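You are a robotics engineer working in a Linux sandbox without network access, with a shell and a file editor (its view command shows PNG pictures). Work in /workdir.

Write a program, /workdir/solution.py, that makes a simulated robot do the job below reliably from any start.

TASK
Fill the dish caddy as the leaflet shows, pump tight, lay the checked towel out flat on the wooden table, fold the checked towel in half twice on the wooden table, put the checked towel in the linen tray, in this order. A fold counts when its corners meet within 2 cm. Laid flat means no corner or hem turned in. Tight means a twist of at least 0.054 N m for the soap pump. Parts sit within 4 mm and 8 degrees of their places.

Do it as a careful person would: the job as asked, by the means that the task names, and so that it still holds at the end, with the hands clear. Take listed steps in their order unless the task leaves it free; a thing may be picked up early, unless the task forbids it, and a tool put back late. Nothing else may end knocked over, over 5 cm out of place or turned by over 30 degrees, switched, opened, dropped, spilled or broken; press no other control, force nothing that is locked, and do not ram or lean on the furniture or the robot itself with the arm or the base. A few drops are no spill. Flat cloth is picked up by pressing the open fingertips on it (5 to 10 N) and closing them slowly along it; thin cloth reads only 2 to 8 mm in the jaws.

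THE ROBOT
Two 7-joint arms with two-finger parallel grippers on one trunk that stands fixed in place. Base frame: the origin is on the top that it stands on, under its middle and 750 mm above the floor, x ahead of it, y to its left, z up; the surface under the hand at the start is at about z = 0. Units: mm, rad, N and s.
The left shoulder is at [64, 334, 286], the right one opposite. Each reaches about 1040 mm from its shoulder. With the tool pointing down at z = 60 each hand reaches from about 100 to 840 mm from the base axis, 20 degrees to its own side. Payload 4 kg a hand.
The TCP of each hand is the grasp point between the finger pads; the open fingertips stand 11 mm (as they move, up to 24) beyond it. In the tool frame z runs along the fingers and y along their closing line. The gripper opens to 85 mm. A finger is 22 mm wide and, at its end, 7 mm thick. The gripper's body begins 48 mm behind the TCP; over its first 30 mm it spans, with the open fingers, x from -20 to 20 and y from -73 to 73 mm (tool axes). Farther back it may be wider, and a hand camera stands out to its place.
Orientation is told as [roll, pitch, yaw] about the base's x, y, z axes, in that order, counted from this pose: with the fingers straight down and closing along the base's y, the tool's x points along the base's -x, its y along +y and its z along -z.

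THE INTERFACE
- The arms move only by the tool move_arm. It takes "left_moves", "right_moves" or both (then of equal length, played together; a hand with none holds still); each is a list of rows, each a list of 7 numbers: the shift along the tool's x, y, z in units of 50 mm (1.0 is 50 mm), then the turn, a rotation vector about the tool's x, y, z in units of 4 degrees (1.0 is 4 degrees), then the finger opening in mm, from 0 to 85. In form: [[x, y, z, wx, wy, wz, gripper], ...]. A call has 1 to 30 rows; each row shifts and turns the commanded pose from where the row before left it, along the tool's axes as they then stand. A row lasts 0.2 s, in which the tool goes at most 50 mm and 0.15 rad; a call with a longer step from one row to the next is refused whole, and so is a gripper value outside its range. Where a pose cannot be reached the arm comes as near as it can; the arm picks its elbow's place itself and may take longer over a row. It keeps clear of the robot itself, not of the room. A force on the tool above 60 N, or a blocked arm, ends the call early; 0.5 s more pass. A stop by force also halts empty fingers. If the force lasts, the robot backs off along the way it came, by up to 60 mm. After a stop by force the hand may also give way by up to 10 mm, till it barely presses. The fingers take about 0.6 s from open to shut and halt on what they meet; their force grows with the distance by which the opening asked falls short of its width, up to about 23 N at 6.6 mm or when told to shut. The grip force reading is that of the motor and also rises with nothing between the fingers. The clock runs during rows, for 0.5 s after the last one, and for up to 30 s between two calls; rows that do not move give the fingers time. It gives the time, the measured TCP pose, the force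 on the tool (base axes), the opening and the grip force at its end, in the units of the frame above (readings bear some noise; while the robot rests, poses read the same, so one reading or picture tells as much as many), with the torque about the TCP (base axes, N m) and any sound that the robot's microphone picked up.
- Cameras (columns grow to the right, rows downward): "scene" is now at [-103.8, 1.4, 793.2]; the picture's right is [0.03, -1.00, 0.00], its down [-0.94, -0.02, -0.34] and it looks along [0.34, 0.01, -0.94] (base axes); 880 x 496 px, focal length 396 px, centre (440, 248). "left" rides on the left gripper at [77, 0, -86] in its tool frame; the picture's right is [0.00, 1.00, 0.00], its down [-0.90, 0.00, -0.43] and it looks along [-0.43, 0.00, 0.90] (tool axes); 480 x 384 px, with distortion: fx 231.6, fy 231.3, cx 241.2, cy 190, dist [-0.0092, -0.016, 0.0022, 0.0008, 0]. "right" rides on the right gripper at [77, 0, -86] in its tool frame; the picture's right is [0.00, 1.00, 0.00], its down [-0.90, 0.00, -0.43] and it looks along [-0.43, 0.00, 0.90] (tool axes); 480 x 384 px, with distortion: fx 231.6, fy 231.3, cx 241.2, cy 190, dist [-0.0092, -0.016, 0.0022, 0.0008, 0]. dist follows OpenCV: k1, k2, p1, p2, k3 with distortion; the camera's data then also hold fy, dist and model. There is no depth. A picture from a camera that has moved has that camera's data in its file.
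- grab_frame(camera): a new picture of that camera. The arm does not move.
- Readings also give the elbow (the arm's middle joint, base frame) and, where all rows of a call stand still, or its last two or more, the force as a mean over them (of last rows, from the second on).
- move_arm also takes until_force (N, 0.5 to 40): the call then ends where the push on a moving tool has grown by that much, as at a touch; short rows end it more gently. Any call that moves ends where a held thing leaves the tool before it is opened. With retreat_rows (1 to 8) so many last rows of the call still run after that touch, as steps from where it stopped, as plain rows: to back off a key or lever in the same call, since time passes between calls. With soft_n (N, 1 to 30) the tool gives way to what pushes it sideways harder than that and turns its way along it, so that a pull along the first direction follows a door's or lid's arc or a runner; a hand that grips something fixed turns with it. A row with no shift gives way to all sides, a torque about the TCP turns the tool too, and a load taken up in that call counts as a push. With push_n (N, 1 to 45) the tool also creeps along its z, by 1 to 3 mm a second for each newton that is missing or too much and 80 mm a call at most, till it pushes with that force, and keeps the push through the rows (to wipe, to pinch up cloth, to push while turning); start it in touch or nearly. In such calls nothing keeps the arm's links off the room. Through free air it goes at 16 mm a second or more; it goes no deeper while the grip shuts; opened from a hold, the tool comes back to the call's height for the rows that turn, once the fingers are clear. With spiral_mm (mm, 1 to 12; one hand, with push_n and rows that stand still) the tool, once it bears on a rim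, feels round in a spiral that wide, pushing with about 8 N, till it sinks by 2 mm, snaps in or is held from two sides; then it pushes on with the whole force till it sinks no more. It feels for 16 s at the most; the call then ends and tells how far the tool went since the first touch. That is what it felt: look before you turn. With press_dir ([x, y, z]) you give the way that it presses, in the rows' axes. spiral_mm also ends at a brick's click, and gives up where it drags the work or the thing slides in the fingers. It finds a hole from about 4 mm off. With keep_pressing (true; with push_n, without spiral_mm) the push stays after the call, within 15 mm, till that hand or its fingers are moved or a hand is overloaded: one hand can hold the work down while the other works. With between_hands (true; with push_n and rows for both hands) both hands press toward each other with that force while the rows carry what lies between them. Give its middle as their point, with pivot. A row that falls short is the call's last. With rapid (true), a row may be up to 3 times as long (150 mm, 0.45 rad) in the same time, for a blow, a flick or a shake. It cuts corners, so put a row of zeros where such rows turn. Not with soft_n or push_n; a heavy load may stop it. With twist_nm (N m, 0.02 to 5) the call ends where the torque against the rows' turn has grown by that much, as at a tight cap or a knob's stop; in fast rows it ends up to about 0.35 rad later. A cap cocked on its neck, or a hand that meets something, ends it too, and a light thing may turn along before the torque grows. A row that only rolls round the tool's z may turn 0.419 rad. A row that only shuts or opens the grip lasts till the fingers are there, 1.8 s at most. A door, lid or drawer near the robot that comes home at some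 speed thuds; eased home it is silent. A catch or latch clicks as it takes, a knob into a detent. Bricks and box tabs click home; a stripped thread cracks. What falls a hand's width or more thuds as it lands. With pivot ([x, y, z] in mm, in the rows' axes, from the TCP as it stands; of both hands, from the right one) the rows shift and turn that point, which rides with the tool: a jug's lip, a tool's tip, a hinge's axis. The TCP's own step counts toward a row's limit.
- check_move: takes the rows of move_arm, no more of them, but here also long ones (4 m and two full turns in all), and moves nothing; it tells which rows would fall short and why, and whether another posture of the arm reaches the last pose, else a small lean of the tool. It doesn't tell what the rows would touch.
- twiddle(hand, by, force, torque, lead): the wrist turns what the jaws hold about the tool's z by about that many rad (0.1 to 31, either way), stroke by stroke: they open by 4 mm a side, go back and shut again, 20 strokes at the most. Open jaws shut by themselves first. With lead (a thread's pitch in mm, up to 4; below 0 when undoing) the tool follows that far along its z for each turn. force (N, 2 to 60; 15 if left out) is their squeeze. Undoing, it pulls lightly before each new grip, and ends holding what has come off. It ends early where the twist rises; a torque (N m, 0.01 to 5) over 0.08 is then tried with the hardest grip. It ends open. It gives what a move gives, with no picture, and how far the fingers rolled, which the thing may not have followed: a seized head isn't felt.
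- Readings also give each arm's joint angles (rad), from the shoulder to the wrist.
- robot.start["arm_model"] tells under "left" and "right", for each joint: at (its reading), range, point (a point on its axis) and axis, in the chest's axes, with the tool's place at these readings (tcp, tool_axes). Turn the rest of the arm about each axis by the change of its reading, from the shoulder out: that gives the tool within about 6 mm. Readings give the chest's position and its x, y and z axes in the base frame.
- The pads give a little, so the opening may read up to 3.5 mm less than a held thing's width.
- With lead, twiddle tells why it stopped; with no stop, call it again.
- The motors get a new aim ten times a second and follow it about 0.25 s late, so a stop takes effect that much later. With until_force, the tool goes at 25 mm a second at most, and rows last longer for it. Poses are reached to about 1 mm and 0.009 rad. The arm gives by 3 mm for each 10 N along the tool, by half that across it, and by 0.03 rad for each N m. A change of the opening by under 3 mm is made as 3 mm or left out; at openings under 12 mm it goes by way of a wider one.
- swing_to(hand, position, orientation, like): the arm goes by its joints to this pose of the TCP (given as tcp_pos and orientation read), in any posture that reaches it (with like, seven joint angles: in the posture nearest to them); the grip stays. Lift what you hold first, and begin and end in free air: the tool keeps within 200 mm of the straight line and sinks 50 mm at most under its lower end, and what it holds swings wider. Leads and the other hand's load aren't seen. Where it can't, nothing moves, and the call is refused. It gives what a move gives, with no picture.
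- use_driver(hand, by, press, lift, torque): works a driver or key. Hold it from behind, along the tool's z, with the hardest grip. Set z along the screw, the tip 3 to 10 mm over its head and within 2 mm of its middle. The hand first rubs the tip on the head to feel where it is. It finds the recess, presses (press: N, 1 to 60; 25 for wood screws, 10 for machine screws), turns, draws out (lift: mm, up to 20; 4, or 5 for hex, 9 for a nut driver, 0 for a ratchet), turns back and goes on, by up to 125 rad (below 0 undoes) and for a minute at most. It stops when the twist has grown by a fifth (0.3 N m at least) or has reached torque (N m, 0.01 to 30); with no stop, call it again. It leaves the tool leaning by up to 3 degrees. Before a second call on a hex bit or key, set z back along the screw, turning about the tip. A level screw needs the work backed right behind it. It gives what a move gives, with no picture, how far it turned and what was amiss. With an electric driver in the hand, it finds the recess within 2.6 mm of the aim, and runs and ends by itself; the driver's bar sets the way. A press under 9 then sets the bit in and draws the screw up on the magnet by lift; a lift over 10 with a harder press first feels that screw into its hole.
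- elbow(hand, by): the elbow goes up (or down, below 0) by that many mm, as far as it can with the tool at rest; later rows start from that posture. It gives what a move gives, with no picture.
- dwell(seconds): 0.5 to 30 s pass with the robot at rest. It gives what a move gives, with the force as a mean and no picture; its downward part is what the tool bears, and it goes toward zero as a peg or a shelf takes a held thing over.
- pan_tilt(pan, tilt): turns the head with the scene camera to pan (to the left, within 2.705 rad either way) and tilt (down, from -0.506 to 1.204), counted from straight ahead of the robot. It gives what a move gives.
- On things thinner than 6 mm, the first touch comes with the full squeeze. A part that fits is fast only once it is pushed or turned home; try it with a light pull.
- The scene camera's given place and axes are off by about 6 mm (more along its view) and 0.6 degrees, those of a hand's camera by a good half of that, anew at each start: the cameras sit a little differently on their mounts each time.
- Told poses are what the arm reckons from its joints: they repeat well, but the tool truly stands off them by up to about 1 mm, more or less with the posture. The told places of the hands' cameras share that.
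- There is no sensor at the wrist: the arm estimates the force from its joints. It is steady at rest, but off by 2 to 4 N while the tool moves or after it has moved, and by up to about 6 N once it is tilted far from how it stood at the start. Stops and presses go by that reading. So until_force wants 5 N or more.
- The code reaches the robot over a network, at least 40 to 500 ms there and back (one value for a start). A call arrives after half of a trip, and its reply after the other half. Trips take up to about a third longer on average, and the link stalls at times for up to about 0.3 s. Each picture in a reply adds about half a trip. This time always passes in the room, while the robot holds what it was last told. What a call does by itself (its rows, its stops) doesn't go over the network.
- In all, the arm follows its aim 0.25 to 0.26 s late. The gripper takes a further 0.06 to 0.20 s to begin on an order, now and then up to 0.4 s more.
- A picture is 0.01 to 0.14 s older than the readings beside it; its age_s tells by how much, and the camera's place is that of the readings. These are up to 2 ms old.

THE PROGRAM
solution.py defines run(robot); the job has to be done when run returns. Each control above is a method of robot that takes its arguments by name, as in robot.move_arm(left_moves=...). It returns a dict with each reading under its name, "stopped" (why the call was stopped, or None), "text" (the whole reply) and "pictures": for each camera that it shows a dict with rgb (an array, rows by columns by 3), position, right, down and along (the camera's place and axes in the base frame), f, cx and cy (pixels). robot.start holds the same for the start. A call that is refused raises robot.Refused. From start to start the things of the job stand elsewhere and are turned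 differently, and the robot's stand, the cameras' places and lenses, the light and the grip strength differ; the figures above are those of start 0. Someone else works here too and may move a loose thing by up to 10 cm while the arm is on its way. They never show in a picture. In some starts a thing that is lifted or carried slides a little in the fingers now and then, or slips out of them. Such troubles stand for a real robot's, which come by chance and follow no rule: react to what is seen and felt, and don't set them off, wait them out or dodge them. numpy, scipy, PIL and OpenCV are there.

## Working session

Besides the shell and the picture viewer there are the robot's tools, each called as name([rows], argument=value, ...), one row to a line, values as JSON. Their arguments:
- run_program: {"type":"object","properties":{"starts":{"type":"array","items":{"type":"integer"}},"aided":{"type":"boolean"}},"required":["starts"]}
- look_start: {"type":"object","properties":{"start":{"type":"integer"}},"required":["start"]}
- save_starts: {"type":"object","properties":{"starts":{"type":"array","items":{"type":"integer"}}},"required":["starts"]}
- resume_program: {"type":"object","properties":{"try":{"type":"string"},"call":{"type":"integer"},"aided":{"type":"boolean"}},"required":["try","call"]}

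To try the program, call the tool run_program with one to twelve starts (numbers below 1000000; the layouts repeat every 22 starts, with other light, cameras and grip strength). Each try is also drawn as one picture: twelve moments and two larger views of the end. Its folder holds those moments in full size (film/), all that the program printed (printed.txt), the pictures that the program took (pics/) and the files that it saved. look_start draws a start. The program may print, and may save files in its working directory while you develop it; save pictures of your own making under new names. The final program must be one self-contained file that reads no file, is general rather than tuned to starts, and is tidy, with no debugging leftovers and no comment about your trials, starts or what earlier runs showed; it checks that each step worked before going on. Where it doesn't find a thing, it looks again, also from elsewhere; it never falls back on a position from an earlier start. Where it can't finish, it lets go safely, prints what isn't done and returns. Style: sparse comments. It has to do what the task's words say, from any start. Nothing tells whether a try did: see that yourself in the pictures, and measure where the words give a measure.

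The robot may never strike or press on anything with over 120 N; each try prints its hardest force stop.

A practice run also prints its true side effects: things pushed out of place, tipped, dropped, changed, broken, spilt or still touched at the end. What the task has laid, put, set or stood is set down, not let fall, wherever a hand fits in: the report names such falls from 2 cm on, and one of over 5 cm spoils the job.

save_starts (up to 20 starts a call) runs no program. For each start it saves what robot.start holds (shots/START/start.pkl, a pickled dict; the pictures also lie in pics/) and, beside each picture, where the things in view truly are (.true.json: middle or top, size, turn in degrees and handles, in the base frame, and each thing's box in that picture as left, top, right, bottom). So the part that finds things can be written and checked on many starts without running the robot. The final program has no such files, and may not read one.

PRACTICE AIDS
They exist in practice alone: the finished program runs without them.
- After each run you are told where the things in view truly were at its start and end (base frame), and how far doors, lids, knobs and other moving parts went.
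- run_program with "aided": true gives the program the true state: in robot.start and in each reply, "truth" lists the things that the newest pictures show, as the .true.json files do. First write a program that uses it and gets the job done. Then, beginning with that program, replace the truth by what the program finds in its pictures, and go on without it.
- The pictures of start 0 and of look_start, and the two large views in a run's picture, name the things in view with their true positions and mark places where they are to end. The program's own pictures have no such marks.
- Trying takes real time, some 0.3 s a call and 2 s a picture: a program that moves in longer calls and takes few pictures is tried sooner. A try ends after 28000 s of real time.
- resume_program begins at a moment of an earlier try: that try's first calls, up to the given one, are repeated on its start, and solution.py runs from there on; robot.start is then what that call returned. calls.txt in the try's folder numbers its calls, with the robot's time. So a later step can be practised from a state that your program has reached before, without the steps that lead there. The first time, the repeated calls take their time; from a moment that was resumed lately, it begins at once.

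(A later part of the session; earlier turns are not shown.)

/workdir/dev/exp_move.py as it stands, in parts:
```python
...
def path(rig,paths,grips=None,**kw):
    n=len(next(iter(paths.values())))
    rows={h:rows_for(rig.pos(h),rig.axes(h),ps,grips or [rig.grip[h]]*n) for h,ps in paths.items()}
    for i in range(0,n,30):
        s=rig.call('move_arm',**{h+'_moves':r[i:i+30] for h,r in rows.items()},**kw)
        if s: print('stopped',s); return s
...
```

```bash
cd /workdir; cat dev/parts.py
```

```text
# ---------------------------------------------------------------- the caddy and its parts

def turns(period, step):
    return np.radians(np.arange(0, period, step))


def tipped(degrees, roll=0):
    return rot([0, math.radians(degrees), 0]) @ rz(math.radians(roll))


RING, SLOT, POCKET = vec(0, -64.5, 14), vec(0, -4.3, 14), vec(0, 67.9, 14)
FLOORS = (0, 8)
HOLE = vec(130, 75, 70)
BOARD_SOLIDS = [(box((320, 220, 8), (105.4, 0, 4)), "grey"), (box((24, 24, 62), HOLE - 31 * UP), "grey")]
POST = Shape(BOARD_SOLIDS[1:], [lathe((3.5, 0), middle=HOLE, sides=12)], spacing=2)
CADDY_SOLIDS = [(box((78, 126.5, 28), (0, 35.75, 22)), "cream"), (box((78, 71.5, 6), (0, -63.25, 11)), "cream"),
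                (lathe((32.3, 0), (32.3, 13.8), middle=RING), "cream")]
OPENINGS = [frame((67, 31), SLOT + 22 * UP), frame((48.2, 48.2), POCKET + 22 * UP), lathe((28.3, 13.8), middle=RING)]
BOARD, CADDY, STATION = Shape(BOARD_SOLIDS), Shape(CADDY_SOLIDS, OPENINGS), Shape(BOARD_SOLIDS + CADDY_SOLIDS, OPENINGS)
# What stands round the board: the leaflet behind the caddy, the wall and the table.
SURROUNDINGS = Shape([(np.vstack([box((250, 520, 0), (-190, -90, 0)), box((60, 520, 0), (-240, -90, 280))]), None),
                      (box((900, 20, 900), (100, -365, 450)), None), (box((1200, 1200, 20), (100, 0, -10)), None)],
                     spacing=500)


Grasp = collections.namedtuple("Grasp", "p R width rank")


def grasps(sides, holds, leans=range(-60, 61, 10)):
    """Tool poses in a part's frame, from (heading, width there) and (height between the pads, tips beyond it)."""
    return [Grasp(height * UP + (beyond - tip_length(width)) * R[:, 2], R, width, rank)
            for yaw, width in sides for lean in leans for R in [down(yaw, math.radians(lean))]
            for rank, (height, beyond) in enumerate(holds)]


def all_round(width, step=15):
    return [(a, width) for a in turns(360, step)]


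# rests: (axes, turns about the vertical, heights of the floor); rims: how far above its seat it may catch;
# alike: turns that leave a seated part the same; shoves: more grasps, for moving it to where there is room.
# gropes: where to feel for the opening, as mm across and along the jaws' line and a swing about that line.
RINGS = [(0, 0), (0, 0), (1.3, 0), (-1.3, 0), (0, 1.2), (0, -1.2), (0, 0), (2.5, 0), (-2.5, 0), (1.2, 1.2), (-1.2, -1.2),
         (-1.2, 1.2), (1.2, -1.2), (0, 0), (3.7, 0), (-3.7, 0), (0, 2.4), (0, -2.4)]
SWINGS = [(0, along, 0.014 * k) for along, n in ((0, 6), (0.8, 3), (-0.8, 3)) for k in sorted(range(-n, n + 1), key=abs)]
Part = collections.namedtuple("Part", "name shape rests seat rims alike grasps shoves gropes", defaults=[RINGS])
ROUND = [rz(a) for a in turns(360, 15)]
SQUARE = [rz(a) for a in turns(360, 90)]
LYING = (-105, -90, 90, 105)
CUP = Part(
    "drip cup", Shape([(lathe((27.2, -15), (27.7, 15.4)), "grey")], [lathe((25.3, 15.4))]),
    [(tipped(0), [0], FLOORS), (tipped(15), turns(360, 45), [0]), (tipped(90), turns(360, 15), FLOORS)],
    RING + 15 * UP, [14], ROUND, grasps(all_round(55), [(8, 5), (12, 2)]), grasps(all_round(55), [(0, 8)], LYING))
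BRUSH = Part(
    "palm brush", Shape([(lathe((21.2, -33), (21.2, -10.5)), "wood"), (lathe((22, -10.5), (22, 0)), "wood"),
                         (lathe((9.5, 0), (15.6, 14), (16, 27), (10, 33)), "wood")]),
    [(tipped(0), [0], FLOORS), (tipped(19), turns(360, 30), [0]), (tipped(90), turns(360, 15), FLOORS)],
    RING + 37 * UP, [26], ROUND, grasps(all_round(32), [(21, 11), (21, 6)]), grasps(all_round(44), [(-8, 8)], LYING))
SPONGE = Part(
    "sponge", Shape([(pillow((63.6, 27.6, 51.4), 3.5), "pink")]),
    [(tipped(*t), turns(180, 10), FLOORS) for t in ((0, 0), (90, 0), (90, 90))] +
    [(tipped(*t), turns(360, 12), [0]) for t in ((14, 90), (10, 0))],
    SLOT + 26 * UP, [22], SQUARE[::2], grasps(list(zip(turns(360, 90), (28, 64, 28, 64))), [(12, 11), (14, 4)]),
    grasps(list(zip(turns(360, 90), (28, 64, 28, 64))), [(0, 7), (14, 7)], LYING))
FLASK = Part(
    "flask", Shape([(pillow((45.8, 45.8, 80), 4, (0, 0, -8.5)), "orange"), (lathe((11, 31.5), (11, 48.2)), "orange")],
                   [lathe((7, 48.2))]),
    [(tipped(0), turns(90, 10), FLOORS), (tipped(12), turns(360, 15), [0]), (tipped(90), turns(360, 10), FLOORS)],
    POCKET + 48.5 * UP, [22], SQUARE, grasps(all_round(46, 90), [(12, 14), (16, 8)]),
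    grasps(all_round(46, 90), [(-8, 10), (12, 10), (-28, 10)], LYING) + grasps(all_round(22, 30), [(41, 6)], [0]))
PUMP_TOP = [lathe((14.7, -8.8), (14.7, 8.8), sides=20), lathe((4.2, 8.8), (4.2, 25.3), sides=12),
            lathe((8.6, 25.3), (8.6, 34.7), sides=16), box((24, 6, 6), (20, 0, 31))]
STANDING_PUMP = Shape([(solid, "slate") for solid in PUMP_TOP])
PUMP = Part(
    "pump", Shape([*((solid, "black") for solid in PUMP_TOP), (lathe((2.7, -68.5), (2.7, -8.8), sides=12), "white")]),
    [(tipped(t, roll), turns(360, 8), FLOORS) for t in (80, 92, 113) for roll in (-70, 70)] +
    [(tipped(90, 180), turns(360, 8), FLOORS)],
    POCKET + 100 * UP, [65, 6], [rz(-0.07)], grasps(all_round(30, 10), [(0, 7), (0, 4)], (0, 20, 30, 40, 50, 60)),
    grasps(all_round(30, 10), [(0, 6), (-8, 6), (8, 6)], (-115, -90, -70, 70, 90, 115)) +
    grasps(all_round(5, 10), [(-23, 6), (-33, 6), (-45, 6), (-58, 6)], (-115, -90, 90, 115)))
# A lying pump is first stood in the post on the board, to be taken from above.
PARKED_PUMP = PUMP._replace(seat=HOLE + 8.8 * UP, rims=[60], alike=ROUND, gropes=SWINGS)
PARTS = CUP, BRUSH, SPONGE, FLASK, PUMP


@functools.lru_cache(maxsize=None)
def hand_cloud(width):
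    """Points on the fingers, palm, camera and wrist."""
    fine = [Shape([(block, None)], spacing=5 if i < 2 else 9).point for i, block in enumerate(hand_blocks(width))]
    camera = Shape([(box((62, 50, 50), (69, 0, -98)), None)], spacing=9).point
    wrist = lathe(*((44 if z > -170 else 52, z) for z in range(-95, -360, -22)), sides=16)
    return np.vstack([*fine, camera, wrist])


def room(points, things, enough=20.0):
    """The least distance from these points to these things."""
    least = enough
    for thing in things:
        low, high = thing.shape.corners.min(0) - enough, thing.shape.corners.max(0) + enough
        own = thing.own(points)
        near = np.all((own > low) & (own < high), 1)
        if near.any():
            least = min(least, float(thing.distance(points[near]).min()))
    return least


def hand_room(p, R, widths, things):
    """The room round a hand that comes along its fingers to this pose, and opens or shuts there."""
    stages = [(0, w) for w in widths] + [(back, max(widths)) for back in (20, 45)]
    return room(np.vstack([p + (hand_cloud(w) - back * UP) @ R.T for back, w in stages]), things)


def eye(target, yaw, distance, slant=0.0):
    """The tool's pose that shows the target in the clear part of its picture, `slant` off the vertical."""
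    R = down(yaw, slant - 0.18)
    return target - distance * (flat(yaw) * math.sin(slant) - UP * math.cos(slant)) - R @ LENS, R


def strain(R, gap):
    """What a tool pose costs: by its slant and its lack of room."""
    slant = 1 + R[2, 2]
    return slant + 4 * slant ** 2 + 4 * R[2, 1] ** 2 + 3 * math.exp(-gap / 2.5)


def awkward(arm, p, R):
    """A cost for leaning the hand so that the wrist comes round the shoulder, where the elbow sinks."""
    return 3 * max(R[:, 2] @ flat(heading(p - arm.point[0])), 0) + 2 * max(R[1, 2], 0) * (p[0] < 330)


def plan(arm, choices, starts, ends, others):
    """The best way to bring a part from where it is to one of the ends: (start, grasp, opening, end), or None."""
    options = []
    for start, grasp in itertools.product(starts, choices):
        p, R = start.world(grasp.p), start.R @ grasp.R
        if R[2, 2] > -0.4 or abs(R[2, 1]) > 0.3 or room(p + hand_cloud(grasp.width + 5) @ R.T, [start]) < 1:
            continue
        for opening, cost in ((grasp.width + 18, 0), (grasp.width + 9, 0.4)):
            gap = hand_room(p, R, (grasp.width, opening), others)
            if gap > 1.5:
                cost += strain(R, gap) + 0.3 * grasp.rank + (grasp.width < 10)
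                options += [(cost + strain(S, 20) + 0.08 * abs(spin_between(R, S)) + 4 * max(S[2, 0], 0),
                             start, grasp, opening, end)
                            for end in ends for S in [end.R @ grasp.R] if S[2, 2] < -0.45 and S[2, 0] < 0.45]
                break

    @functools.lru_cache(maxsize=None)
    def reaches(*pose):
        p, R = vec(*pose[:3]), np.reshape(pose[3:], (3, 3))
        return all(arm.solve(p + offset, R)[1] > 0.07 for offset in (0, 70 * UP, -70 * R[:, 2]))

    best = math.inf, None
    for cost, start, grasp, opening, end in sorted(options, key=lambda o: o[0]):
        if cost > best[0] - 0.3:
            break
        poses = [(thing.world(grasp.p), thing.R @ grasp.R) for thing in (start, end)]
        if all(reaches(*p.round(), *R.round(3).flat) for p, R in poses):
            gap = hand_room(*poses[1], (grasp.width, grasp.width + 10), others)
            cost += 1.5 * math.exp(-gap / 2.5) + sum(awkward(arm, *pose) for pose in poses)
            if gap > 1.5 and cost < best[0]:
                best = cost, (start, grasp, opening, end)
    return best[1]


def plan_part(arm, part, thing, seat, station, others):
    """A plan into the seat or, failing that, to a free spot on the board from which there is one."""
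    def both_ways(t):
        return [t, Thing(t.shape, t.p, t.R @ tipped(180))] if part is SPONGE else [t]

    seats = [Thing(part.shape, seat.p, seat.R @ turn) for turn in part.alike]
    direct = plan(arm, part.grasps, both_ways(thing), seats, others)
    if direct:
        return direct, True
    axis = thing.R[:, 2]
    level = rot(unit(np.cross(UP, axis)) * ((thing.tilt() > 0.8) * math.pi / 2 - thing.tilt())) @ thing.R
    spots = [station.world((x, y, 8)) for x in (200, 160, 120) for y in (-45, -15, 15)]
    for spot, yaw in itertools.product(sorted(spots, key=lambda s: -room(s[None] + 20 * UP, others[3:], 110))[:3],
                                       (0.7, 1.2, -1.4, 2.4, -2.4)):
        R = rz(yaw - heading(axis)) @ level
        end = Thing(part.shape, spot - UP * (part.shape.corners @ R[2]).min(), R)
        if room(end.world(part.shape.point), others[3:]) > 10 and plan(arm, part.grasps, both_ways(end), seats, others):
            shove = plan(arm, part.grasps + part.shoves, [thing], [end], others)
            if shove:
                return shove, False
    raise Failed(f"there is no room to take the {part.name}")
```

```bash
cd /workdir; cat dev/caddy.py; cat dev/dbg.py dev/mk.sh dev/lg.sh dev/run_caddy.py dev/mont.py
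```

```text
# ---------------------------------------------------------------- filling the caddy

SURE = 0.36
TRIES = 8
THREAD, PITCH, TWIST = 4 * math.pi, 3.0, 0.078
OVERVIEW = [((170, 30, 30), 1.57, 330, -0.2), ((160, 0, 30), 2.3, 330, 0.1), ((180, 0, 30), 3.14, 300, 0.2),
            ((160, 0, 30), 4.71, 330, 0.3)]
CLOSE_UP = [((0, 0, 30), 3.14, 210, 0.1), ((0, 0, 30), 1.9, 230, 0.1)]


class Caddy:
    """Finds the caddy and its parts and puts them together with the right hand."""

    def __init__(self, rig):
        self.rig, self.hand, self.arm = rig, "right", rig.arm["right"]
        self.station = self.caddy = self.post = None
        self.things, self.done, self.opening = {}, [], OPEN

    def others(self, part):
        return [*(Thing(shape, self.station.p, self.station.R) for shape in (SURROUNDINGS, BOARD)), self.caddy,
                *(thing for name, thing in self.things.items() if name != part.name)]

    def screens(self, part):
        return self.others(part)[1:]

    def track_caddy(self, views, spread, extra=()):
        screens = [self.things[name] for name in self.things if name in self.done] + list(extra)
        caddy = refine(self.caddy, views, screens, (spread, spread, 0.01, 0.01, 0.01, 10 * spread))
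        if caddy.score > SURE * 0.8:
            self.caddy = caddy

    def views(self, looks, shift=(0, 0, 0)):
        views = []
        for target, yaw, distance, slant in looks:
            for lean in (0, -0.25, 0.25):
                p, R = eye(self.station.world(vec(*target) + shift), yaw, distance, slant + lean)
                if self.arm.solve(p, R)[1] > 0.07 and hand_room(p, R, [OPEN], self.others(CUP)) > 12:
                    self.rig.fly({self.hand: (p, R)}, 160)
                    views.append(self.rig.look(self.hand))
                    break
        return views

    def find_station(self):
        """Finds the board, then fits it and the hand camera's true mount to a round of pictures."""
        rig = self.rig
        for y, yaw in ((-520, 1.57), (-560, 2.8), (-350, 2.4), (-680, 1.3)):
            rig.fly({self.hand: eye(vec(390, y, 0), yaw, 420, -0.1)}, 300)
            view = rig.look(self.hand)
            guesses = Evidence([view], (120, y - 220), (560, y + 220), STATION.tones, 4, 76).guesses(
                STATION, [(np.eye(3), turns(360, 5), [0])], 3)
            self.station = max((refine(g, [view], spread=(15, 15, 0.01, 0.01, 0.01, 80)) for g in guesses),
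                               key=lambda t: t.score)
            if self.station.score < 0.25:
                continue
            self.caddy = Thing(CADDY, self.station.p, self.station.R)
            guess, views = self.station, self.views(OVERVIEW + CLOSE_UP)

            def place(x):
                rig.offset[self.hand] = x[6:]
                for v in views:
                    v.mount(x[6:])
                return guess.nudged(x)

            self.station = settle(place, (15, 15, 0.01, 0.01, 0.01, 40, 3, 3, 4, 6, 6, 6), views,
                                  reaches=(16, 12, 8, 6, 4, 3, 2, 1.5))
            if self.station.score > SURE:
                self.caddy, self.post = (Thing(shape, self.station.p, self.station.R) for shape in (CADDY, POST))
                self.track_caddy(views, 3)
                return views[:len(OVERVIEW)]
        raise Failed("the caddy was not found")

    def search(self, part, evidence, views):
        screens = self.screens(part)
        found = [refine(guess, views, screens) for guess in evidence.guesses(part.shape, part.rests, 8)]
        if part is PUMP:
            best = max(found, key=lambda t: t.score)
            found += [refine(Thing(part.shape, best.p, best.R @ rz(a)), views, screens) for a in turns(360, 45)]
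        if part.name in self.things:
            found.append(refine(self.things[part.name], views, screens))
        free = [t for t in found if room(t.world(np.vstack(part.shape.cores)), screens) > -2 or self.seated(part, t)]
        return max(free, key=lambda t: t.score, default=None)

    def survey(self, views=None):
        """Finds every part that is not yet in the caddy, looking farther afield for those that are missing."""
        wanted = [part for part in (FLASK, SPONGE, PUMP, CUP, BRUSH) if part.name not in self.done]
        if views is None:
            views = self.views(OVERVIEW[:1])
            if all(p.name in self.things and refine(self.things[p.name], views, self.screens(p),
                                                    (1, 1, 1, 20, 20, 20)).score > SURE for p in wanted):
                return
            views += self.views(OVERVIEW[1:])
        for shift in ((0, 0, 0), (-110, 0, 0), (30, 190, 0), (0, -150, 0), (60, 0, 0), (-60, 330, 0)):
            if any(shift):
                views = self.views(OVERVIEW, shift)
            middle = self.station.world(vec(165, 10, 0) + shift)
            evidence = Evidence(views, middle - (190, 240, 0), middle + (190, 240, 0),
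                                {tone for part in wanted for tone in part.shape.tones}, top=150)
            for part in list(wanted):
                thing = self.search(part, evidence, views)
                self.things.pop(part.name, None)
                if thing and thing.score > SURE:
                    self.things[part.name] = thing
                    wanted.remove(part)
            if not wanted:
                return
        if any(part is self.next_part() for part in wanted):
            raise Failed(f"the {self.next_part().name} was not found")

    def next_part(self):
        return next(part for part in PARTS if part.name not in self.done)

    def seat(self, part):
        base = self.post if part is PARKED_PUMP else self.caddy
        p = base.world(part.seat)
        if part is PUMP and FLASK.name in self.things:
            p = at_height(self.things[FLASK.name].world(48 * UP), p[2])
        return Thing(part.shape, p, base.R)

    def seated(self, part, thing):
        seat = self.seat(part)
        off = thing.p - seat.p
        tilt = min(thing.tilt(), math.pi - thing.tilt()) if part is SPONGE else thing.tilt()
        if part.name == PUMP.name:
            return norm(off[:2]) < 5 and -18 < off[2] < 8 and tilt < 0.2
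        return norm(off[:2]) < 3.2 and abs(off[2]) < 4.5 and tilt < 0.1

    def align(self, part, held):
        """One picture shows both the held part and its seat. Returns the part's pose in the tool's frame."""
        rig = self.rig
        if not self.holding():
            raise Slipped(f"the {part.name} has left the fingers")
        tool, view = Thing(None, *rig.pose(self.hand)), rig.look(self.hand)
        fits = [settle(lambda x: guess.nudged(x).on(tool), (1.5, 0.7, 1.5, 15, 15, 25), [view], self.screens(part),
                       (6, 4, 3, 2, 1.5))
                for guess in (held.nudged(np.r_[-sag * UP @ tool.R, 0, turn, 0])
                              for sag, turn in ((0, 0), (4, 0), (8, 0), (12, 0), (0, 70), (0, -70), (0, 150), (0, -150)))]
        best = max(fits, key=lambda t: t.score + 0.08 * (t is fits[0]))
        if best.score < 0.25:
            return held
        if part is PUMP:
            self.things[FLASK.name] = refine(self.things[FLASK.name], [view], [self.caddy, best], (1, 1, 0.3, 3, 3, 10))
        elif part is PARKED_PUMP:
            self.post = refine(self.post, [view], [best], (0.8, 0.8, 0.3, 0.1, 0.1, 0.1))
        else:
            self.track_caddy([view], 0.8, [best])
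        return best.within(tool)

    def holding(self):
        asked, squeeze = self.rig.grip[self.hand], self.rig.now[self.hand + "_grip_force"]
        return self.rig.width(self.hand) > asked + 1.5 or (asked > 5 and squeeze > 2)

    def shut(self, opening, width):
        """Closes the fingers slowly on something of this width."""
        rig, firm = self.rig, max(min(width - 12, 0.66 * width), 0)
        widths = [*np.arange(opening - 4, max(width - 8, 0), -4), firm]
        with contextlib.suppress(Slipped):
            rig.trace({self.hand: [rig.pose(self.hand)] * len(widths)}, widths)
        with contextlib.suppress(Slipped):
            rig.trace({self.hand: [rig.pose(self.hand)] * 3}, [firm] * 3)

    def take(self, part, start, grasp, opening):
        """Looks once more from close by, and grips. Returns the part's pose in the tool's frame."""
        rig, hand = self.rig, self.hand
        R = start.R @ grasp.R
        rig.fly({hand: (start.world(grasp.p) - 70 * R[:, 2], R)}, 160)
        start = refine(start, [rig.look(hand)], self.screens(part), (6, 6, 1.2, 25, 25, 100))
        if start.score < SURE * 0.85:
            raise Failed(f"the {part.name} is not where it was")
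        p, R = start.world(grasp.p), start.R @ grasp.R
        self.opening = min(opening, OPEN)
        rig.set_grip([hand], self.opening)
        rig.move({hand: (p - 38 * R[:, 2], R)})
        if rig.move({hand: (p, R)}, step=10, until_force=11) and norm(rig.pos(hand) - p) > 3.5:
            raise Failed(f"the fingers met something on the way to the {part.name}")
        self.shut(self.opening, grasp.width)
        if not self.holding() or rig.width(hand) > grasp.width + 4:
            raise Failed(f"the {part.name} is not between the fingers")
        held = Thing(part.shape, start.p, start.R).within(Thing(None, *rig.pose(hand)))
        return held.nudged(vec(0, -held.world(grasp.p @ UP * UP)[1], 0, 0, 0, 0))

    def tool_for(self, held, end, above=0.0):
        R = end.R @ held.R.T
        return end.p + above * UP - R @ held.p, R

    def carry(self, part, held, goal):
        """To the goal, no higher than the things on the way ask for."""
        rig, start = self.rig, self.rig.pose(self.hand)
        cloud = np.vstack([hand_cloud(round(rig.width(self.hand)))[::3], held.world(held.shape.point[::3])])
        laps = rig.route(self.hand, goal)[1]
        for height in range(int(start[0][2]) + 20, 260, 15):
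            ends = [(at_height(p, max(p[2], height)), R) for p, R in (start, goal)]
            if all(room(p + cloud @ R.T, self.others(part)) > 11 for p, R in blend(*ends, np.linspace(0, 1, 30), laps)[0]):
                break
        rig.fly({self.hand: goal}, height)

    def lower(self, held, end, to=-3, rims=(), force=6):
        """Straight down, gently where it may touch. Returns how far above the end the held thing stopped."""
        p, R = self.tool_for(held, end)
        heights = [self.rig.pos(self.hand)[2] - p[2]]
        while heights[-1] > to:
            slow = any(-3 < heights[-1] - rim < 8 for rim in (0, *rims))
            heights.append(max(heights[-1] - (2 if slow else 5), to))
        self.rig.trace({self.hand: [(p + h * UP, R) for h in heights]}, until_force=force)
        return self.rig.pos(self.hand)[2] - p[2]

    def insert(self, part, held, turn):
        """Past each rim in turn: by eye at first, then by feel. Returns whether the part went in, and how it is held."""
        rig, hand = self.rig, self.hand

        def end(across=0.0, along=0.0, swing=0.0):
            seat = self.seat(part)
            jaws = unit(at_height(seat.R @ turn @ held.R[1], 0))
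            return Thing(part.shape, seat.p + along * jaws + across * np.cross(jaws, UP), rot(swing * jaws) @ seat.R @ turn)

        self.carry(part, held, self.tool_for(held, end(), part.rims[0] + 16))
        held = self.align(part, held)
        for rim, to in zip(part.rims, [r + 6 for r in part.rims[1:]] + [-3]):
            for attempt, grope in enumerate(part.gropes):
                if attempt == 0 or (not any(grope) and part is not PARKED_PUMP):
                    rig.move({hand: self.tool_for(held, end(), rim + 4)}, step=12)
                    held = self.align(part, held)
                p, R = self.tool_for(held, end(*grope), rim + 3)
                if hand_room(p - (rim + 3) * UP, R, [round(rig.width(hand))], self.others(part)) < -1:
                    return False, held
                rig.move({hand: (p, R)}, step=12)
                short = self.lower(held, end(*grope), to, [rim])
                if max(to, 0) + 3.5 < short < rim - 6:
                    short = self.lower(held, end(*grope), to, force=12)
                if short < max(to, 0) + 3.5:
                    break
            else:
                return False, held
        return True, held

    def let_go(self, width):
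        rig, hand = self.rig, self.hand
        rig.trace({hand: [rig.pose(hand)] * 4}, [min(width + more, OPEN) for more in (0, 5, 10, 10)])
        rig.shift([hand], -55 * rig.axes(hand)[:, 2], step=20)
        rig.set_grip([hand], OPEN)

    def move_part(self, part):
        """One pick and place: into the seat, or to a spot with more room. Returns which it was."""
        (start, grasp, opening, end), direct = plan_part(
            self.arm, part, self.things[part.name], self.seat(part), self.station, self.others(part))
        taken, placed = self.take(part, start, grasp, opening), False
        try:
            if direct:
                placed, held = self.insert(part, taken, self.seat(part).R.T @ end.R)
        except Slipped:
            raise
        except Failed as why:
            print(f"{part.name}: {why}")
        if not placed:
            held, end = taken, start if direct else end
            self.carry(part, held, self.tool_for(held, end, 18))
            self.lower(held, end, -3)
        self.things[part.name] = held.on(Thing(None, *self.rig.pose(self.hand)))
        self.let_go(grasp.width)
        return placed

    def inspect(self, part):
        """Whether the part sits in its place, by two close looks."""
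        target = self.station.own(self.seat(part).p)
        views = self.views([(target, yaw, 215, slant) for yaw, slant in ((3.14, 0.25), (1.7, 0.1))])
        self.track_caddy(views, 5, [self.things[part.name]])
        guesses = [self.things[part.name]]
        if part.name == PUMP.name:
            guesses = [Thing(STANDING_PUMP, guesses[0].p, rz(a)) for a in turns(360, 12)]
        thing = self.things[part.name] = max((refine(guess, views, self.screens(part), (4, 4, 4, 50, 50, 120))
                                              for guess in guesses), key=lambda t: t.score)
        return thing.score > SURE * 0.8 and self.seated(part, thing)

    def screw(self):
        """Turns the pump down by its collar, the nozzle between the fingers, till it is tight."""
        rig, hand, pump = self.rig, self.hand, self.things[PUMP.name]
        lowest = heading(pump.p - self.arm.point[0]) + 0.3
        yaw = lowest + 5.7 - (lowest + 5.7 - heading(pump.R[:, 0])) % math.pi
        rig.fly({hand: (pump.p + 75 * UP, down(yaw))}, 190)
        if rig.move({hand: (pump.p + 17.5 * UP, down(yaw))}, step=12, until_force=11):
            raise Failed("the fingers met something on the way to the collar")
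        turned, tight = 0.0, False
        while not tight and turned < THREAD + 4:
            stroke = float(np.clip(THREAD - 0.5 - turned, 0.15, 1))
            if yaw - stroke < lowest + 0.2:
                rig.set_grip([hand], OPEN)
                yaw += math.pi
                rig.move({hand: (at_height(pump.p, rig.pos(hand)[2]), down(yaw))})
            tight = "twist" in (rig.call("twiddle", hand=hand, by=stroke, lead=PITCH, torque=TWIST) or "")
            rig.grip[hand] = rig.width(hand)
            if not 26 < rig.width(hand) < 55:
                raise Failed("the collar was not between the fingers")
            turned += rig.now["fingers rolled"]
            yaw += wrap(heading(-rig.axes(hand)[:, 0]) - yaw)
        if tight:
            self.shut(45, 30)
            rig.trace({hand: [(rig.pos(hand), down(yaw - a)) for a in (0.03, 0.06, 0.085, 0.085)]})
        self.things[PUMP.name] = Thing(pump.shape, rig.pos(hand) - 17.5 * UP, pump.R)
        rig.set_grip([hand], OPEN)
        rig.shift([hand], 60 * UP)
        return tight and self.inspect(PUMP) and self.things[PUMP.name].p[2] < self.seat(PUMP).p[2] - 3

    def back_off(self):
        rig, hand = self.rig, self.hand
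        rig.set_grip([hand], min(max(rig.width(hand), self.opening), OPEN))
        if rig.pos(hand)[2] < 150:
            rig.shift([hand], -50 * rig.axes(hand)[:, 2], step=20, until_force=30)
        rig.set_grip([hand], OPEN)

    def put(self, part):
        """One attempt at a part. Returns whether it then sits in its place."""
        def there(stage):
            return part.name in self.things and self.seated(stage, self.things[part.name]) and self.inspect(stage)

        if not there(part):
            if not (part is PUMP and there(PARKED_PUMP)):
                self.survey()
                if part is PUMP and self.things[part.name].tilt() > 0.3:
                    if not (self.move_part(PARKED_PUMP) and there(PARKED_PUMP)):
                        return False
            if not ((self.seated(part, self.things[part.name]) or self.move_part(part)) and self.inspect(part)):
                return False
        return part is not PUMP or self.screw()

    def fill(self):
        self.survey(self.find_station())
        for part in PARTS:
            for _ in range(TRIES):
                try:
                    if self.put(part):
                        self.done.append(part.name)
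                        break
                except Failed as why:
                    print(f"{part.name}: {why}")
                    self.back_off()
            else:
                raise Failed(f"the {part.name} could not be put in its place")


def spy(cls,name,show):
    f=getattr(cls,name)
    def g(self,*a,**k):
        r=f(self,*a,**k); show(self,a,k,r); return r
    setattr(cls,name,g)
np.set_printoptions(precision=1,suppress=True,linewidth=200)
def T(t): return 'None' if t is None else f'{t.p} t{math.degrees(t.tilt()):.0f} s{t.score:.2f}'
LOG=open('log.txt','w')
def note(*a): print(*a,file=LOG,flush=True)
N=[0]
def _call(s,a,k,r):
    N[0]+=1
    if k.get('until_force')==11 and r: note('  MET',s.pos('right'),s.force('right'),r[:20])
    if a[0]=='twiddle' and (r or s.now['strokes']>1): note('  tw',s.now['fingers rolled'],s.now['strokes'],s.pos('right'),r)
    opts={x:(round(v,2) if isinstance(v,float) else v) for x,v in k.items() if 'moves' not in x and x not in ('press_dir','like','position','orientation')}
    if a[0]!='twiddle' and (r or (opts and 'twist_nm' not in opts)) and not ('until_force' in k and (not r or 'as was asked' in r)) and not (a[0]=='elbow' and k['by']<80):
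        hs=[h for h in HANDS if h+'_moves' in k or k.get('hand')==h]
        extra=[l[:160] for l in s.now['text'].split('\n') if (':' not in l[:32] or 'sound' in l) and 'joints allow' not in l]
        note('  #%d t%.0f'%(N[0],s.now['t']),a[0],opts,*[f"{h[0]}{s.pos(h)} F{s.force(h)} w{s.width(h)}/{s.now[h+'_grip_force']}" for h in hs],(r or '').replace('the force on the tool changed by as much as was asked; the commanded pose now lies on the','TOUCH')[:110],*extra)
spy(Rig,'call',_call)
spy(Rig,'look',lambda s,a,k,r:N.__setitem__(0,N[0]+1))
if 'Caddy' in globals():
    spy(Caddy,'find_station',lambda s,a,k,r:note('station',T(s.station),s.rig.offset['right']))
    spy(Caddy,'search',lambda s,a,k,r:note('found',a[0].name,T(r)))
    spy(Caddy,'take',lambda s,a,k,r:note('took #%d'%N[0],a[0].name,'w',s.rig.width('right'),s.rig.now['right_grip_force'],'held',r.p,rotvec(r.R)*57.3))
    spy(Caddy,'align',lambda s,a,k,r:note('align #%d'%N[0],r.p-a[1].p,rotvec(r.R@a[1].R.T)*57.3,'seat',s.seat(a[0]).p,'el',s.rig.now['right_elbow'][2],'UNSEEN'*(r is a[1])))
    spy(Caddy,'lower',lambda s,a,k,r:note('lower %.1f'%r,s.rig.pos('right')))
    spy(Caddy,'inspect',lambda s,a,k,r:note('inspect #%d'%N[0],a[0].name,r,T(s.things[a[0].name]),s.things[a[0].name].p-s.seat(a[0]).p,'yaw %.0f'%math.degrees(heading(s.things[a[0].name].R[:,0])),'caddy',s.caddy.p,'%.1f'%math.degrees(heading(s.caddy.R[:,0]))))
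    spy(Caddy,'holding',lambda s,a,k,r:r or note('EMPTY',s.rig.width('right'),s.rig.grip['right'],s.rig.now['right_grip_force']))
cd /workdir/dev; cat core.py shapes.py parts.py caddy.py "$@" > ../solution.py; python3 -m pyflakes ../solution.py 2>/dev/null | head; python3 -c "import ast;ast.parse(open('../solution.py').read())"
# short view of logs: lg.sh runprefix
for d in /workdir/runs/$1*; do echo "== $d"; grep -v -e '^align' -e '^found' -e '^station' $d/log.txt | sed -e 's/ caddy \[.*//' -e 's/ held .*//' -e 's/^lower \([-0-9.]*\).*/L\1/' -e 's/the twist at the wrist rose to the torque asked for/TW/' -e 's/^inspect \(#[0-9]*\) \(.*\) True.* s\([0-9.]*\) \(\[.*\]\)/ok \2 s\3 \4/' -e 's/^took \(#[0-9]*\) /\1 /' | tr -s ' ' | tr '\n' ';' | sed 's/;#/\n#/g'; echo; done
def run(robot):
    global TRIES
    TRIES=3
    rig=Rig(robot); rig.fly({'left':(vec(380,300,300),down(-1.57))},300)
    try: Caddy(rig).fill()
    except Failed as why: print('FAILED',why)
import cv2,glob,sys,os,numpy as np
# usage: mont.py run pattern first last [cols] [scale]
d=sorted(glob.glob('runs/*'))[-1] if sys.argv[1]=='last' else glob.glob(f'runs/{sys.argv[1]}*')[0]
f=sorted(glob.glob(d+'/'+sys.argv[2]))
a,b=int(sys.argv[3]),int(sys.argv[4]); f=f[a:b] if b else f[a:]
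cols=int(sys.argv[5]) if len(sys.argv)>5 else 3; sc=float(sys.argv[6]) if len(sys.argv)>6 else 1
ims=[]
for x in f:
    im=cv2.imread(x)
    if im.shape[:2]==(496,880): im=im[20:404,280:760]
    elif im.shape[:2]==(384,480) and ('left' in x or 'right' in x): im=im[::-1,::-1]
    im=cv2.resize(np.ascontiguousarray(im),None,fx=sc,fy=sc,interpolation=cv2.INTER_AREA if sc<1 else cv2.INTER_CUBIC)
    cv2.putText(im,os.path.basename(x)[:-4],(4,14),0,.45,(0,255,255),1); ims.append(im)
H=max(i.shape[0] for i in ims);W=max(i.shape[1] for i in ims)
ims=[np.pad(i,((0,H-i.shape[0]),(0,W-i.shape[1]),(0,0))) for i in ims]
while len(ims)%cols: ims.append(ims[0]*0)
cv2.imwrite('out/a.png',np.vstack([np.hstack(ims[i:i+cols]) for i in range(0,len(ims),cols)]))
print(d,len(f))
```

```bash
cd /workdir; cat dev/exp_move.py; ls runs | tail -40; ls shots | head -70 | tr '\n' ' '
```

```text
def rows_for(p0,R0,poses,grips):
    out=[]
    for (p,R),g in zip(poses,grips):
        out.append([*map(float,R0.T@(p-p0)/50),*map(float,rotvec(R0.T@R)/math.radians(4)),float(g)])
        p0,R0=p,R
    return out
def line(p0,R0,p,R,n,extra=0):
    rel=R@R0.T
    spin=math.atan2(rel[1,0]-rel[0,1],rel[0,0]+rel[1,1])
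    rest=rotvec(rz(-spin)@rel)
    spin+=extra*2*math.pi
    return [(p0+(p-p0)*t,rz(spin*t)@rot(rest*t)@R0) for t in np.arange(1,n+1)/n],abs(spin)+norm(rest)
def route(rig,h,p,R):
    best=None
    for extra in (0,1,-1):
        poses,ang=line(rig.pos(h),rig.axes(h),p,R,1,extra)
        if ang>6.6: continue
        n=max(1,math.ceil(max(ang/.4,norm(p-rig.pos(h))/80)))
        q=rig.joints(h); worst=9
        for a,b in line(rig.pos(h),rig.axes(h),p,R,n,extra)[0]:
            q,miss=rig.arm[h].follow(q,a,b); worst=min(worst,rig.arm[h].margin(q))
        sc=min(worst,0.0)-0.001*ang
        if best is None or sc>best[0]: best=(sc,extra,ang)
    return best
def go(rig,goals,step=40,turn=.14,start=None,**kw):
    n=1; ex={}
    for h,(p,R) in goals.items():
        sc,ex[h],ang=route(rig,h,p,R)
        if sc<-0.02: print('tight',h,p,sc)
        n=max(n,math.ceil(max(norm(p-rig.pos(h))/step,ang/turn)))
    rows={}
    for h,(p,R) in goals.items():
        p0,R0=start or (rig.pos(h),rig.axes(h))
        rows[h]=rows_for(p0,R0,line(p0,R0,p,R,n,ex[h])[0],[rig.grip[h]]*n)
    for i in range(0,n,30):
        s=rig.call('move_arm',**{h+'_moves':r[i:i+30] for h,r in rows.items()},**kw)
        if s: print('stopped',s); return s
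def sh(rig,h,tag=''):
    r=rig.now
    print(tag,h[0],r['t'],r[h+'_tcp_pos'],'Fz',r[h+'_wrist_force'][2],'w',r[h+'_width'],r[h+'_grip_force'],(r['stopped'] or '')[:70],*[l for l in r['text'].split('\n') if 'reach' in l or 'sound' in l or 'heard' in l])
def towel(rig,cam='scene'):
    r=rig.robot.grab_frame(camera=cam)
    for t in r.get('truth',[]):
        if t['name']=='checked towel':
            c=np.array(t['own_corners']);print('towel',c.astype(int).tolist(),t['lies_open'],t['top_z'],np.linalg.norm(c-np.roll(c,1,0),axis=1).round()); return t
def pinch(rig,hs,w=50,push=7,rate=5):
    rig.call('move_arm',**{h+'_moves':[[0,0,0,0,0,0,float(g)] for g in [w,w,*np.arange(w-rate,0,-rate),0,0,0]] for h in hs},push_n=push)
    for h in hs: rig.grip[h]=0; sh(rig,h,'pinch')
def path(rig,paths,grips=None,**kw):
    n=len(next(iter(paths.values())))
    rows={h:rows_for(rig.pos(h),rig.axes(h),ps,grips or [rig.grip[h]]*n) for h,ps in paths.items()}
    for i in range(0,n,30):
        s=rig.call('move_arm',**{h+'_moves':r[i:i+30] for h,r in rows.items()},**kw)
        if s: print('stopped',s); return s
def truth(rig,name,cam='scene'):
    r=rig.robot.grab_frame(camera=cam)
    return [t for t in r['truth'] if t['name']==name][0]
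def setgrip(rig,hs,g):
    for h in hs: rig.grip[h]=g
    rig.call('move_arm',**{h+'_moves':[[0,0,0,0,0,0,float(g)]] for h in hs})
def pinch_at(rig,goals,w=50,look=True,push=8,n=10,z=30,lift=True):
    for h in goals: rig.grip[h]=w
    go(rig,{h:(at_height(p,110),R) for h,(p,R) in goals.items()})
    if look:
        for h in goals: towel(rig,h)
    go(rig,{h:(at_height(p,z),R) for h,(p,R) in goals.items()})
    rig.call('move_arm',**{h+'_moves':[[0,0,0,0,0,0,float(w)]]*4 for h in goals},push_n=push)
    for h in goals: sh(rig,h,'press')
    rig.call('move_arm',**{h+'_moves':[[0.001*(-1)**i,0,0,0,0,0,float(g)] for i,g in enumerate([w,*np.linspace(w,0,n+1)[1:],0,0])] for h in goals},push_n=push)
    for h in goals: rig.grip[h]=0; sh(rig,h,'pinch')
    if lift:
      go(rig,{h:(at_height(p,50),R) for h,(p,R) in goals.items()},step=15)
      for h in goals: sh(rig,h,'up'); rig.look(h)
015_start59
015_start60
015_start61
015_start62
015_start63
015_start64
015_start65
016_start1
017_start1
018_start1
018_start19
019_start1
019_start19
020_start1
021_start1
022_start1
023_start1
024_start19
025_start19
026_start19
027_start0
027_start13
027_start4
027_start5
027_start7
027_start8
028_start8
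029_start0
029_start10
029_start11
029_start13
029_start3
029_start6
029_start7
029_start9
030_start13
030_start3
030_start6
030_start7
030_start9
0 1 10 11 12 13 14 15 16 17 18 19 2 20 21 22 23 24 25 26 27 28 29 3 30 31 32 33 34 35 36 37 38 39 4 5 6 7 8 9 
```

```bash
cd /workdir; ls runs | head -40 | tr '\n' ' '; ls runs/010_start9 runs/010_start9/pics runs/011_start9/pics runs/012_start9/pics 2>/dev/null | tr '\n' ' '; cat shots/0/pics/000_scene.true.json | head -c 3000
```

```text
002_start1 004_start0 005_start0 006_start0 007_start0 008_start0 009_start0 010_start0 010_start9 011_start9 012_start9 013_start9 014_start44 014_start45 014_start46 014_start47 014_start48 014_start49 014_start50 014_start51 014_start52 014_start53 014_start54 014_start55 015_start56 015_start57 015_start58 015_start59 015_start60 015_start61 015_start62 015_start63 015_start64 015_start65 016_start1 017_start1 018_start1 018_start19 019_start1 019_start19 runs/010_start9: calls.txt film film.png pics printed.txt solution.py  runs/010_start9/pics: 000_left.json 000_left.png 000_right.json 000_right.png 000_scene.json 000_scene.png 002_scene.json 002_scene.png 005_left.json 005_left.png 012_scene.json 012_scene.png 013_scene.json 013_scene.png 015_left.json 015_left.png 021_left.json 021_left.png 025_scene.json 025_scene.png 029_scene.json 029_scene.png 031_right.json 031_right.png 036_right.json 036_right.png 043_scene.json 043_scene.png 047_scene.json 047_scene.png 049_left.json 049_left.png 054_left.json 054_left.png 057_scene.json 057_scene.png 061_scene.json 061_scene.png  runs/011_start9/pics: 026_scene.json 026_scene.png 028_right.json 028_right.png 031_right.json 031_right.png 033_right.json 033_right.png 035_scene.json 035_scene.png 037_right.json 037_right.png 039_right.json 039_right.png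 042_right.json 042_right.png 045_scene.json 045_scene.png 048_scene.json 048_scene.png  runs/012_start9/pics: 027_scene.json 027_scene.png 031_scene.json 031_scene.png 033_right.json 033_right.png 040_right.json 040_right.png 043_scene.json 043_scene.png 047_scene.json 047_scene.png {"time_s": 0.0, "things": [{"name": "drip cup", "centre": [484.0, -642.0, 23.0], "size": [55.0, 55.0, 30.0], "yaw": -109.0, "tilt": 0, "foot_top_z": [8.0, 38.0], "box": [708, 124, 740, 151]}, {"name": "palm brush", "centre": [516.0, -540.0, 41.0], "size": [44.0, 44.0, 66.0], "yaw": -167.0, "tilt": 0, "foot_top_z": [8.0, 74.0], "box": [665, 107, 696, 137]}, {"name": "dish sponge", "centre": [353.0, -680.0, 32.0], "size": [28.0, 64.0, 52.0], "yaw": -57.0, "tilt": 14, "foot_top_z": [0.0, 65.0]}, {"name": "soap flask", "centre": [346.0, -587.0, 57.0], "size": [46.0, 46.0, 97.0], "yaw": 87.0, "tilt": 0, "foot_top_z": [8.0, 105.0], "box": [697, 165, 743, 202]}, {"name": "soap pump", "centre": [433.0, -488.0, 20.0], "size": [30.0, 47.0, 104.0], "yaw": -148.0, "tilt": 90, "foot_top_z": [0.0, 41.0], "box": [639, 142, 677, 174]}, {"name": "checked towel", "centre": [363.0, -236.0, 21.0], "corners": [[493.0, -275.0, 1.0], [313.0, -131.0, 1.0], [199.0, -162.0, 8.0], [454.0, -338.0, 5.0]], "top_z": 67.0, "own_corners": [[432.0, -297.0, 1.0], [440.0, -201.0, 21.0], [220.0, -204.0, 1.0], [291.0, -288.0, 1.0]], "lies_open": 0.2, "box": [504, 130, 597, 248]}, {"name": "wooden table", "top": [165.0, -230.0, 0.0], "size": [1380.0, 800.0], "yaw": -90.0}, {"name": "towel tray", "top": [382.0, 102.0, 4.0], "size": [222.0, 302.0], "yaw": 89.0}, {"name": "linen tray", "centre": [382.0, 102.0, 14.0], "size": [230.0, 310.0, 28.0], "yaw": 89.0, "tilt": 0, "foot_top_z": [0.0, 28.0], "box": [344, 107, 456, 234]}, {"name":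 "caddy board", "centre": [365.0, -560.0, 35.0], "size": [220.0, 320.0, 70.0], "yaw": 90.0, "tilt": 0, "foot_top_z": [0.0, 70.0], "box": [635, 126, 739, 249]}, {"name": "dish caddy", "centre": [260.0, -560.0, 22.0], "size": [198.0, 78.0, 28.0], "yaw": 90.0, "tilt": 0, "foot_top_z": [8.0, 36.0], "box": [655, 204, 738, 243]}]}
```

View /workdir/start0/pics/000_scene.png

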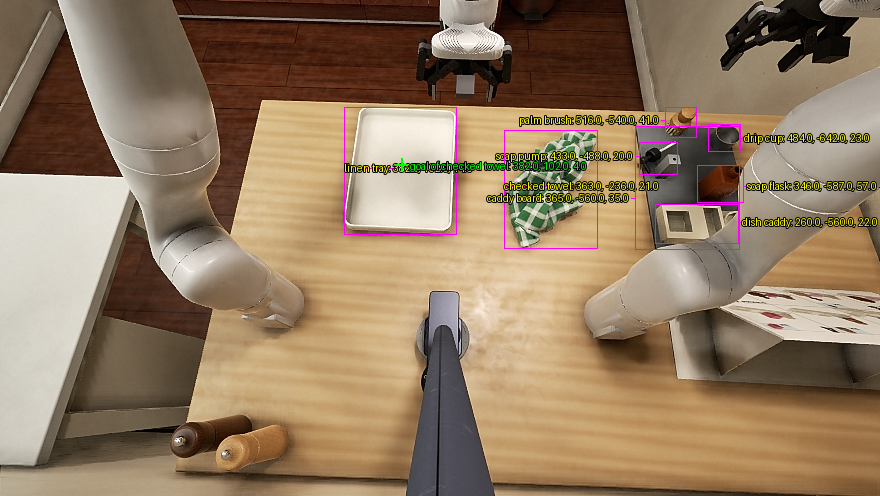

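```bash
cd /workdir; python3 - <<'E'
import cv2,glob,numpy as np,os
fs=sorted(glob.glob('runs/010_start9/pics/*scene.png')+glob.glob('runs/011_start9/pics/*scene.png')+glob.glob('runs/012_start9/pics/*scene.png')+glob.glob('runs/013_start9/pics/*scene.png'))
ims=[]
for f in fs:
    im=cv2.imread(f)[30:330,290:690].copy(); cv2.putText(im,f[5:8]+' '+os.path.basename(f)[:3],(4,14),0,.45,(0,255,255),1); ims.append(im)
while len(ims)%5: ims.append(ims[0]*0)
cv2.imwrite('out/a.png',np.vstack([np.hstack(ims[i:i+5]) for i in range(0,len(ims),5)]))
E
for r in 010_start9 012_start9 013_start9; do echo == $r; cat runs/$r/printed.txt | cut -c1-200; done
```

```text
== 010_start9
rim 11.8 [306.5, -53.7, 32.3] [-0.002, 0.005, 3.035] F [0.2, 0.1, 0.4] w 4.0 26.6 None []
slid 15.6 [305.8, 218.4, 33.7] [-0.002, 0.001, 3.04] F [0.6, -1.3, 0.3] w 4.0 26.9 None []
{'name': 'linen tray', 'centre': [316.0, 331.0, 14.0], 'size': [230.0, 310.0, 28.0], 'yaw': 84.0, 'tilt': 0, 'foot_top_z': [0.0, 28.0]}
towel [[416, -331, 1], [472, -251, 10], [243, -187, 1], [254, -187, 5]] 0.22 58.0 [217.  98. 238.  12.]
towel [[416, -331, 1], [472, -251, 10], [243, -187, 1], [254, -187, 5]] 0.22 58.0 [217.  98. 238.  12.]
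pinch 32.4 [269.3, -188.1, 27.6] [0.003, -0.006, -1.566] F [0.9, 0.6, 7.7] w 2.3 5.4 None []
up 33.6 [267.2, -185.7, 46.8] [0.0, 0.009, -1.576] F [0.9, -0.3, 0.5] w 2.3 5.6 None []
towel [[382, -228, 116], [352, -210, 8], [314, -197, 273], [342, -224, 563]] 0.11 582.0 [449. 114. 268. 293.]
towel [[396, -194, 1], [311, -238, 1], [345, 171, 1], [342, 110, 265]] 0.3 284.0 [406.  96. 410. 271.]
A 1 109.23995685577393
towel [[396, -194, 1], [311, -238, 1], [345, 171, 1], [342, 110, 265]] 0.3 284.0 [406.  96. 410. 271.]
pinch 53.0 [314.9, -215.0, 28.2] [-0.003, -0.005, 1.454] F [-1.0, 0.2, 6.2] w 2.3 29.7 None []
up 54.3 [312.5, -217.0, 47.4] [0.003, 0.003, 1.461] F [-1.2, -0.9, 0.2] w 2.3 29.6 None []
towel [[368, 15, 537], [392, 24, 402], [370, 59, 111], [356, 88, 168]] 0.08 607.0 [376. 137. 294.  65.]
towel [[377, -297, 250], [361, -286, 103], [351, -12, 1], [304, -41, 39]] 0.18 316.0 [340. 148. 293.  67.]
C 3 199.15799140930176
towel [[377, -297, 249], [364, -287, 103], [351, -12, 1], [304, -41, 40]] 0.18 316.0 [338. 147. 294.  68.]
pinch 78.0 [309.6, -64.0, 27.4] [-0.002, -0.007, -1.393] F [1.2, 0.1, 7.3] w 5.9 16.8 None []
up 79.8 [306.2, -61.4, 46.4] [-0.002, 0.001, -1.391] F [1.0, -1.2, -0.9] w 5.2 29.3 None []
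towel [[321, -296, 256], [298, -239, 127], [314, 186, 281], [303, 159, 329]] 0.14 336.0 [461. 143. 452.  56.]
towel [[522, -296, 10], [362, -229, 8], [542, 187, 1], [531, 159, 49]] 0.3 56.0 [457. 173. 453.  57.]
265.24482440948486
== 012_start9
towel [[418, -116, 1], [313, -226, 1], [284, 158, 70], [343, 71, 335]] 0.24 354.0 [390. 152. 391. 285.]
towel [[418, -116, 1], [313, -226, 1], [278, 104, 68], [343, 71, 335]] 0.24 354.0 [390. 152. 339. 277.]
press r 51.0 [316.7, -201.1, 23.1] Fz 5.5 w 50.8 0.9 
pinch r 59.5 [317.1, -201.2, 26.7] Fz 8.3 w 4.3 8.1 
up r 60.7 [315.7, -201.4, 47.6] Fz 0.7 w 4.0 7.1 
towel [[301, -291, 212], [252, -307, 208], [297, 66, 46], [280, 153, 318]] 0.15 350.0 [457.  52. 409. 286.]
towel [[479, -290, 1], [423, -309, 13], [295, 69, 3], [519, 156, 25]] 0.53 60.0 [448.  60. 399. 241.]
126.07286524772644
== 013_start9
towel [[483, -280, 1], [426, -300, 12], [293, 73, 3], [518, 158, 25]] 0.54 35.0 [440.  61. 396. 242.]
towel [[483, -280, 1], [426, -300, 12], [293, 73, 3], [518, 158, 25]] 0.54 35.0 [440.  61. 396. 242.]
press r 85.6 [318.4, 60.9, 23.4] Fz 11.4 w 41.2 1.6 
pinch r 88.7 [319.1, 61.5, 25.6] Fz 8.0 w 2.3 21.2 
up r 90.1 [316.9, 59.9, 46.2] Fz -1.2 w 2.3 21.3 
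towel [[372, 58, 9], [353, -234, 15], [379, -152, 486], [382, 57, 448]] 0.1 486.0 [439. 293. 479. 212.]
towel [[223, -103, 30], [323, -185, 35], [512, -175, 463], [248, -124, 444]] 0.11 463.0 [415. 129. 468. 270.]
towel [[236, -157, 1], [358, -220, 3], [529, -178, 424], [252, -214, 401]] 0.14 424.0 [404. 137. 456. 280.]
tight left [260. 170.  45.] -0.04600728322622401
towel [[227, -133, 1], [362, -201, 1], [534, 163, 37], [270, 144, 28]] 0.43 54.0 [282. 151. 404. 265.]
towel [[227, -133, 1], [363, -202, 1], [540, 161, 24], [332, 202, 24]] 0.45 52.0 [352. 153. 405. 212.]
178.86998438835144
```

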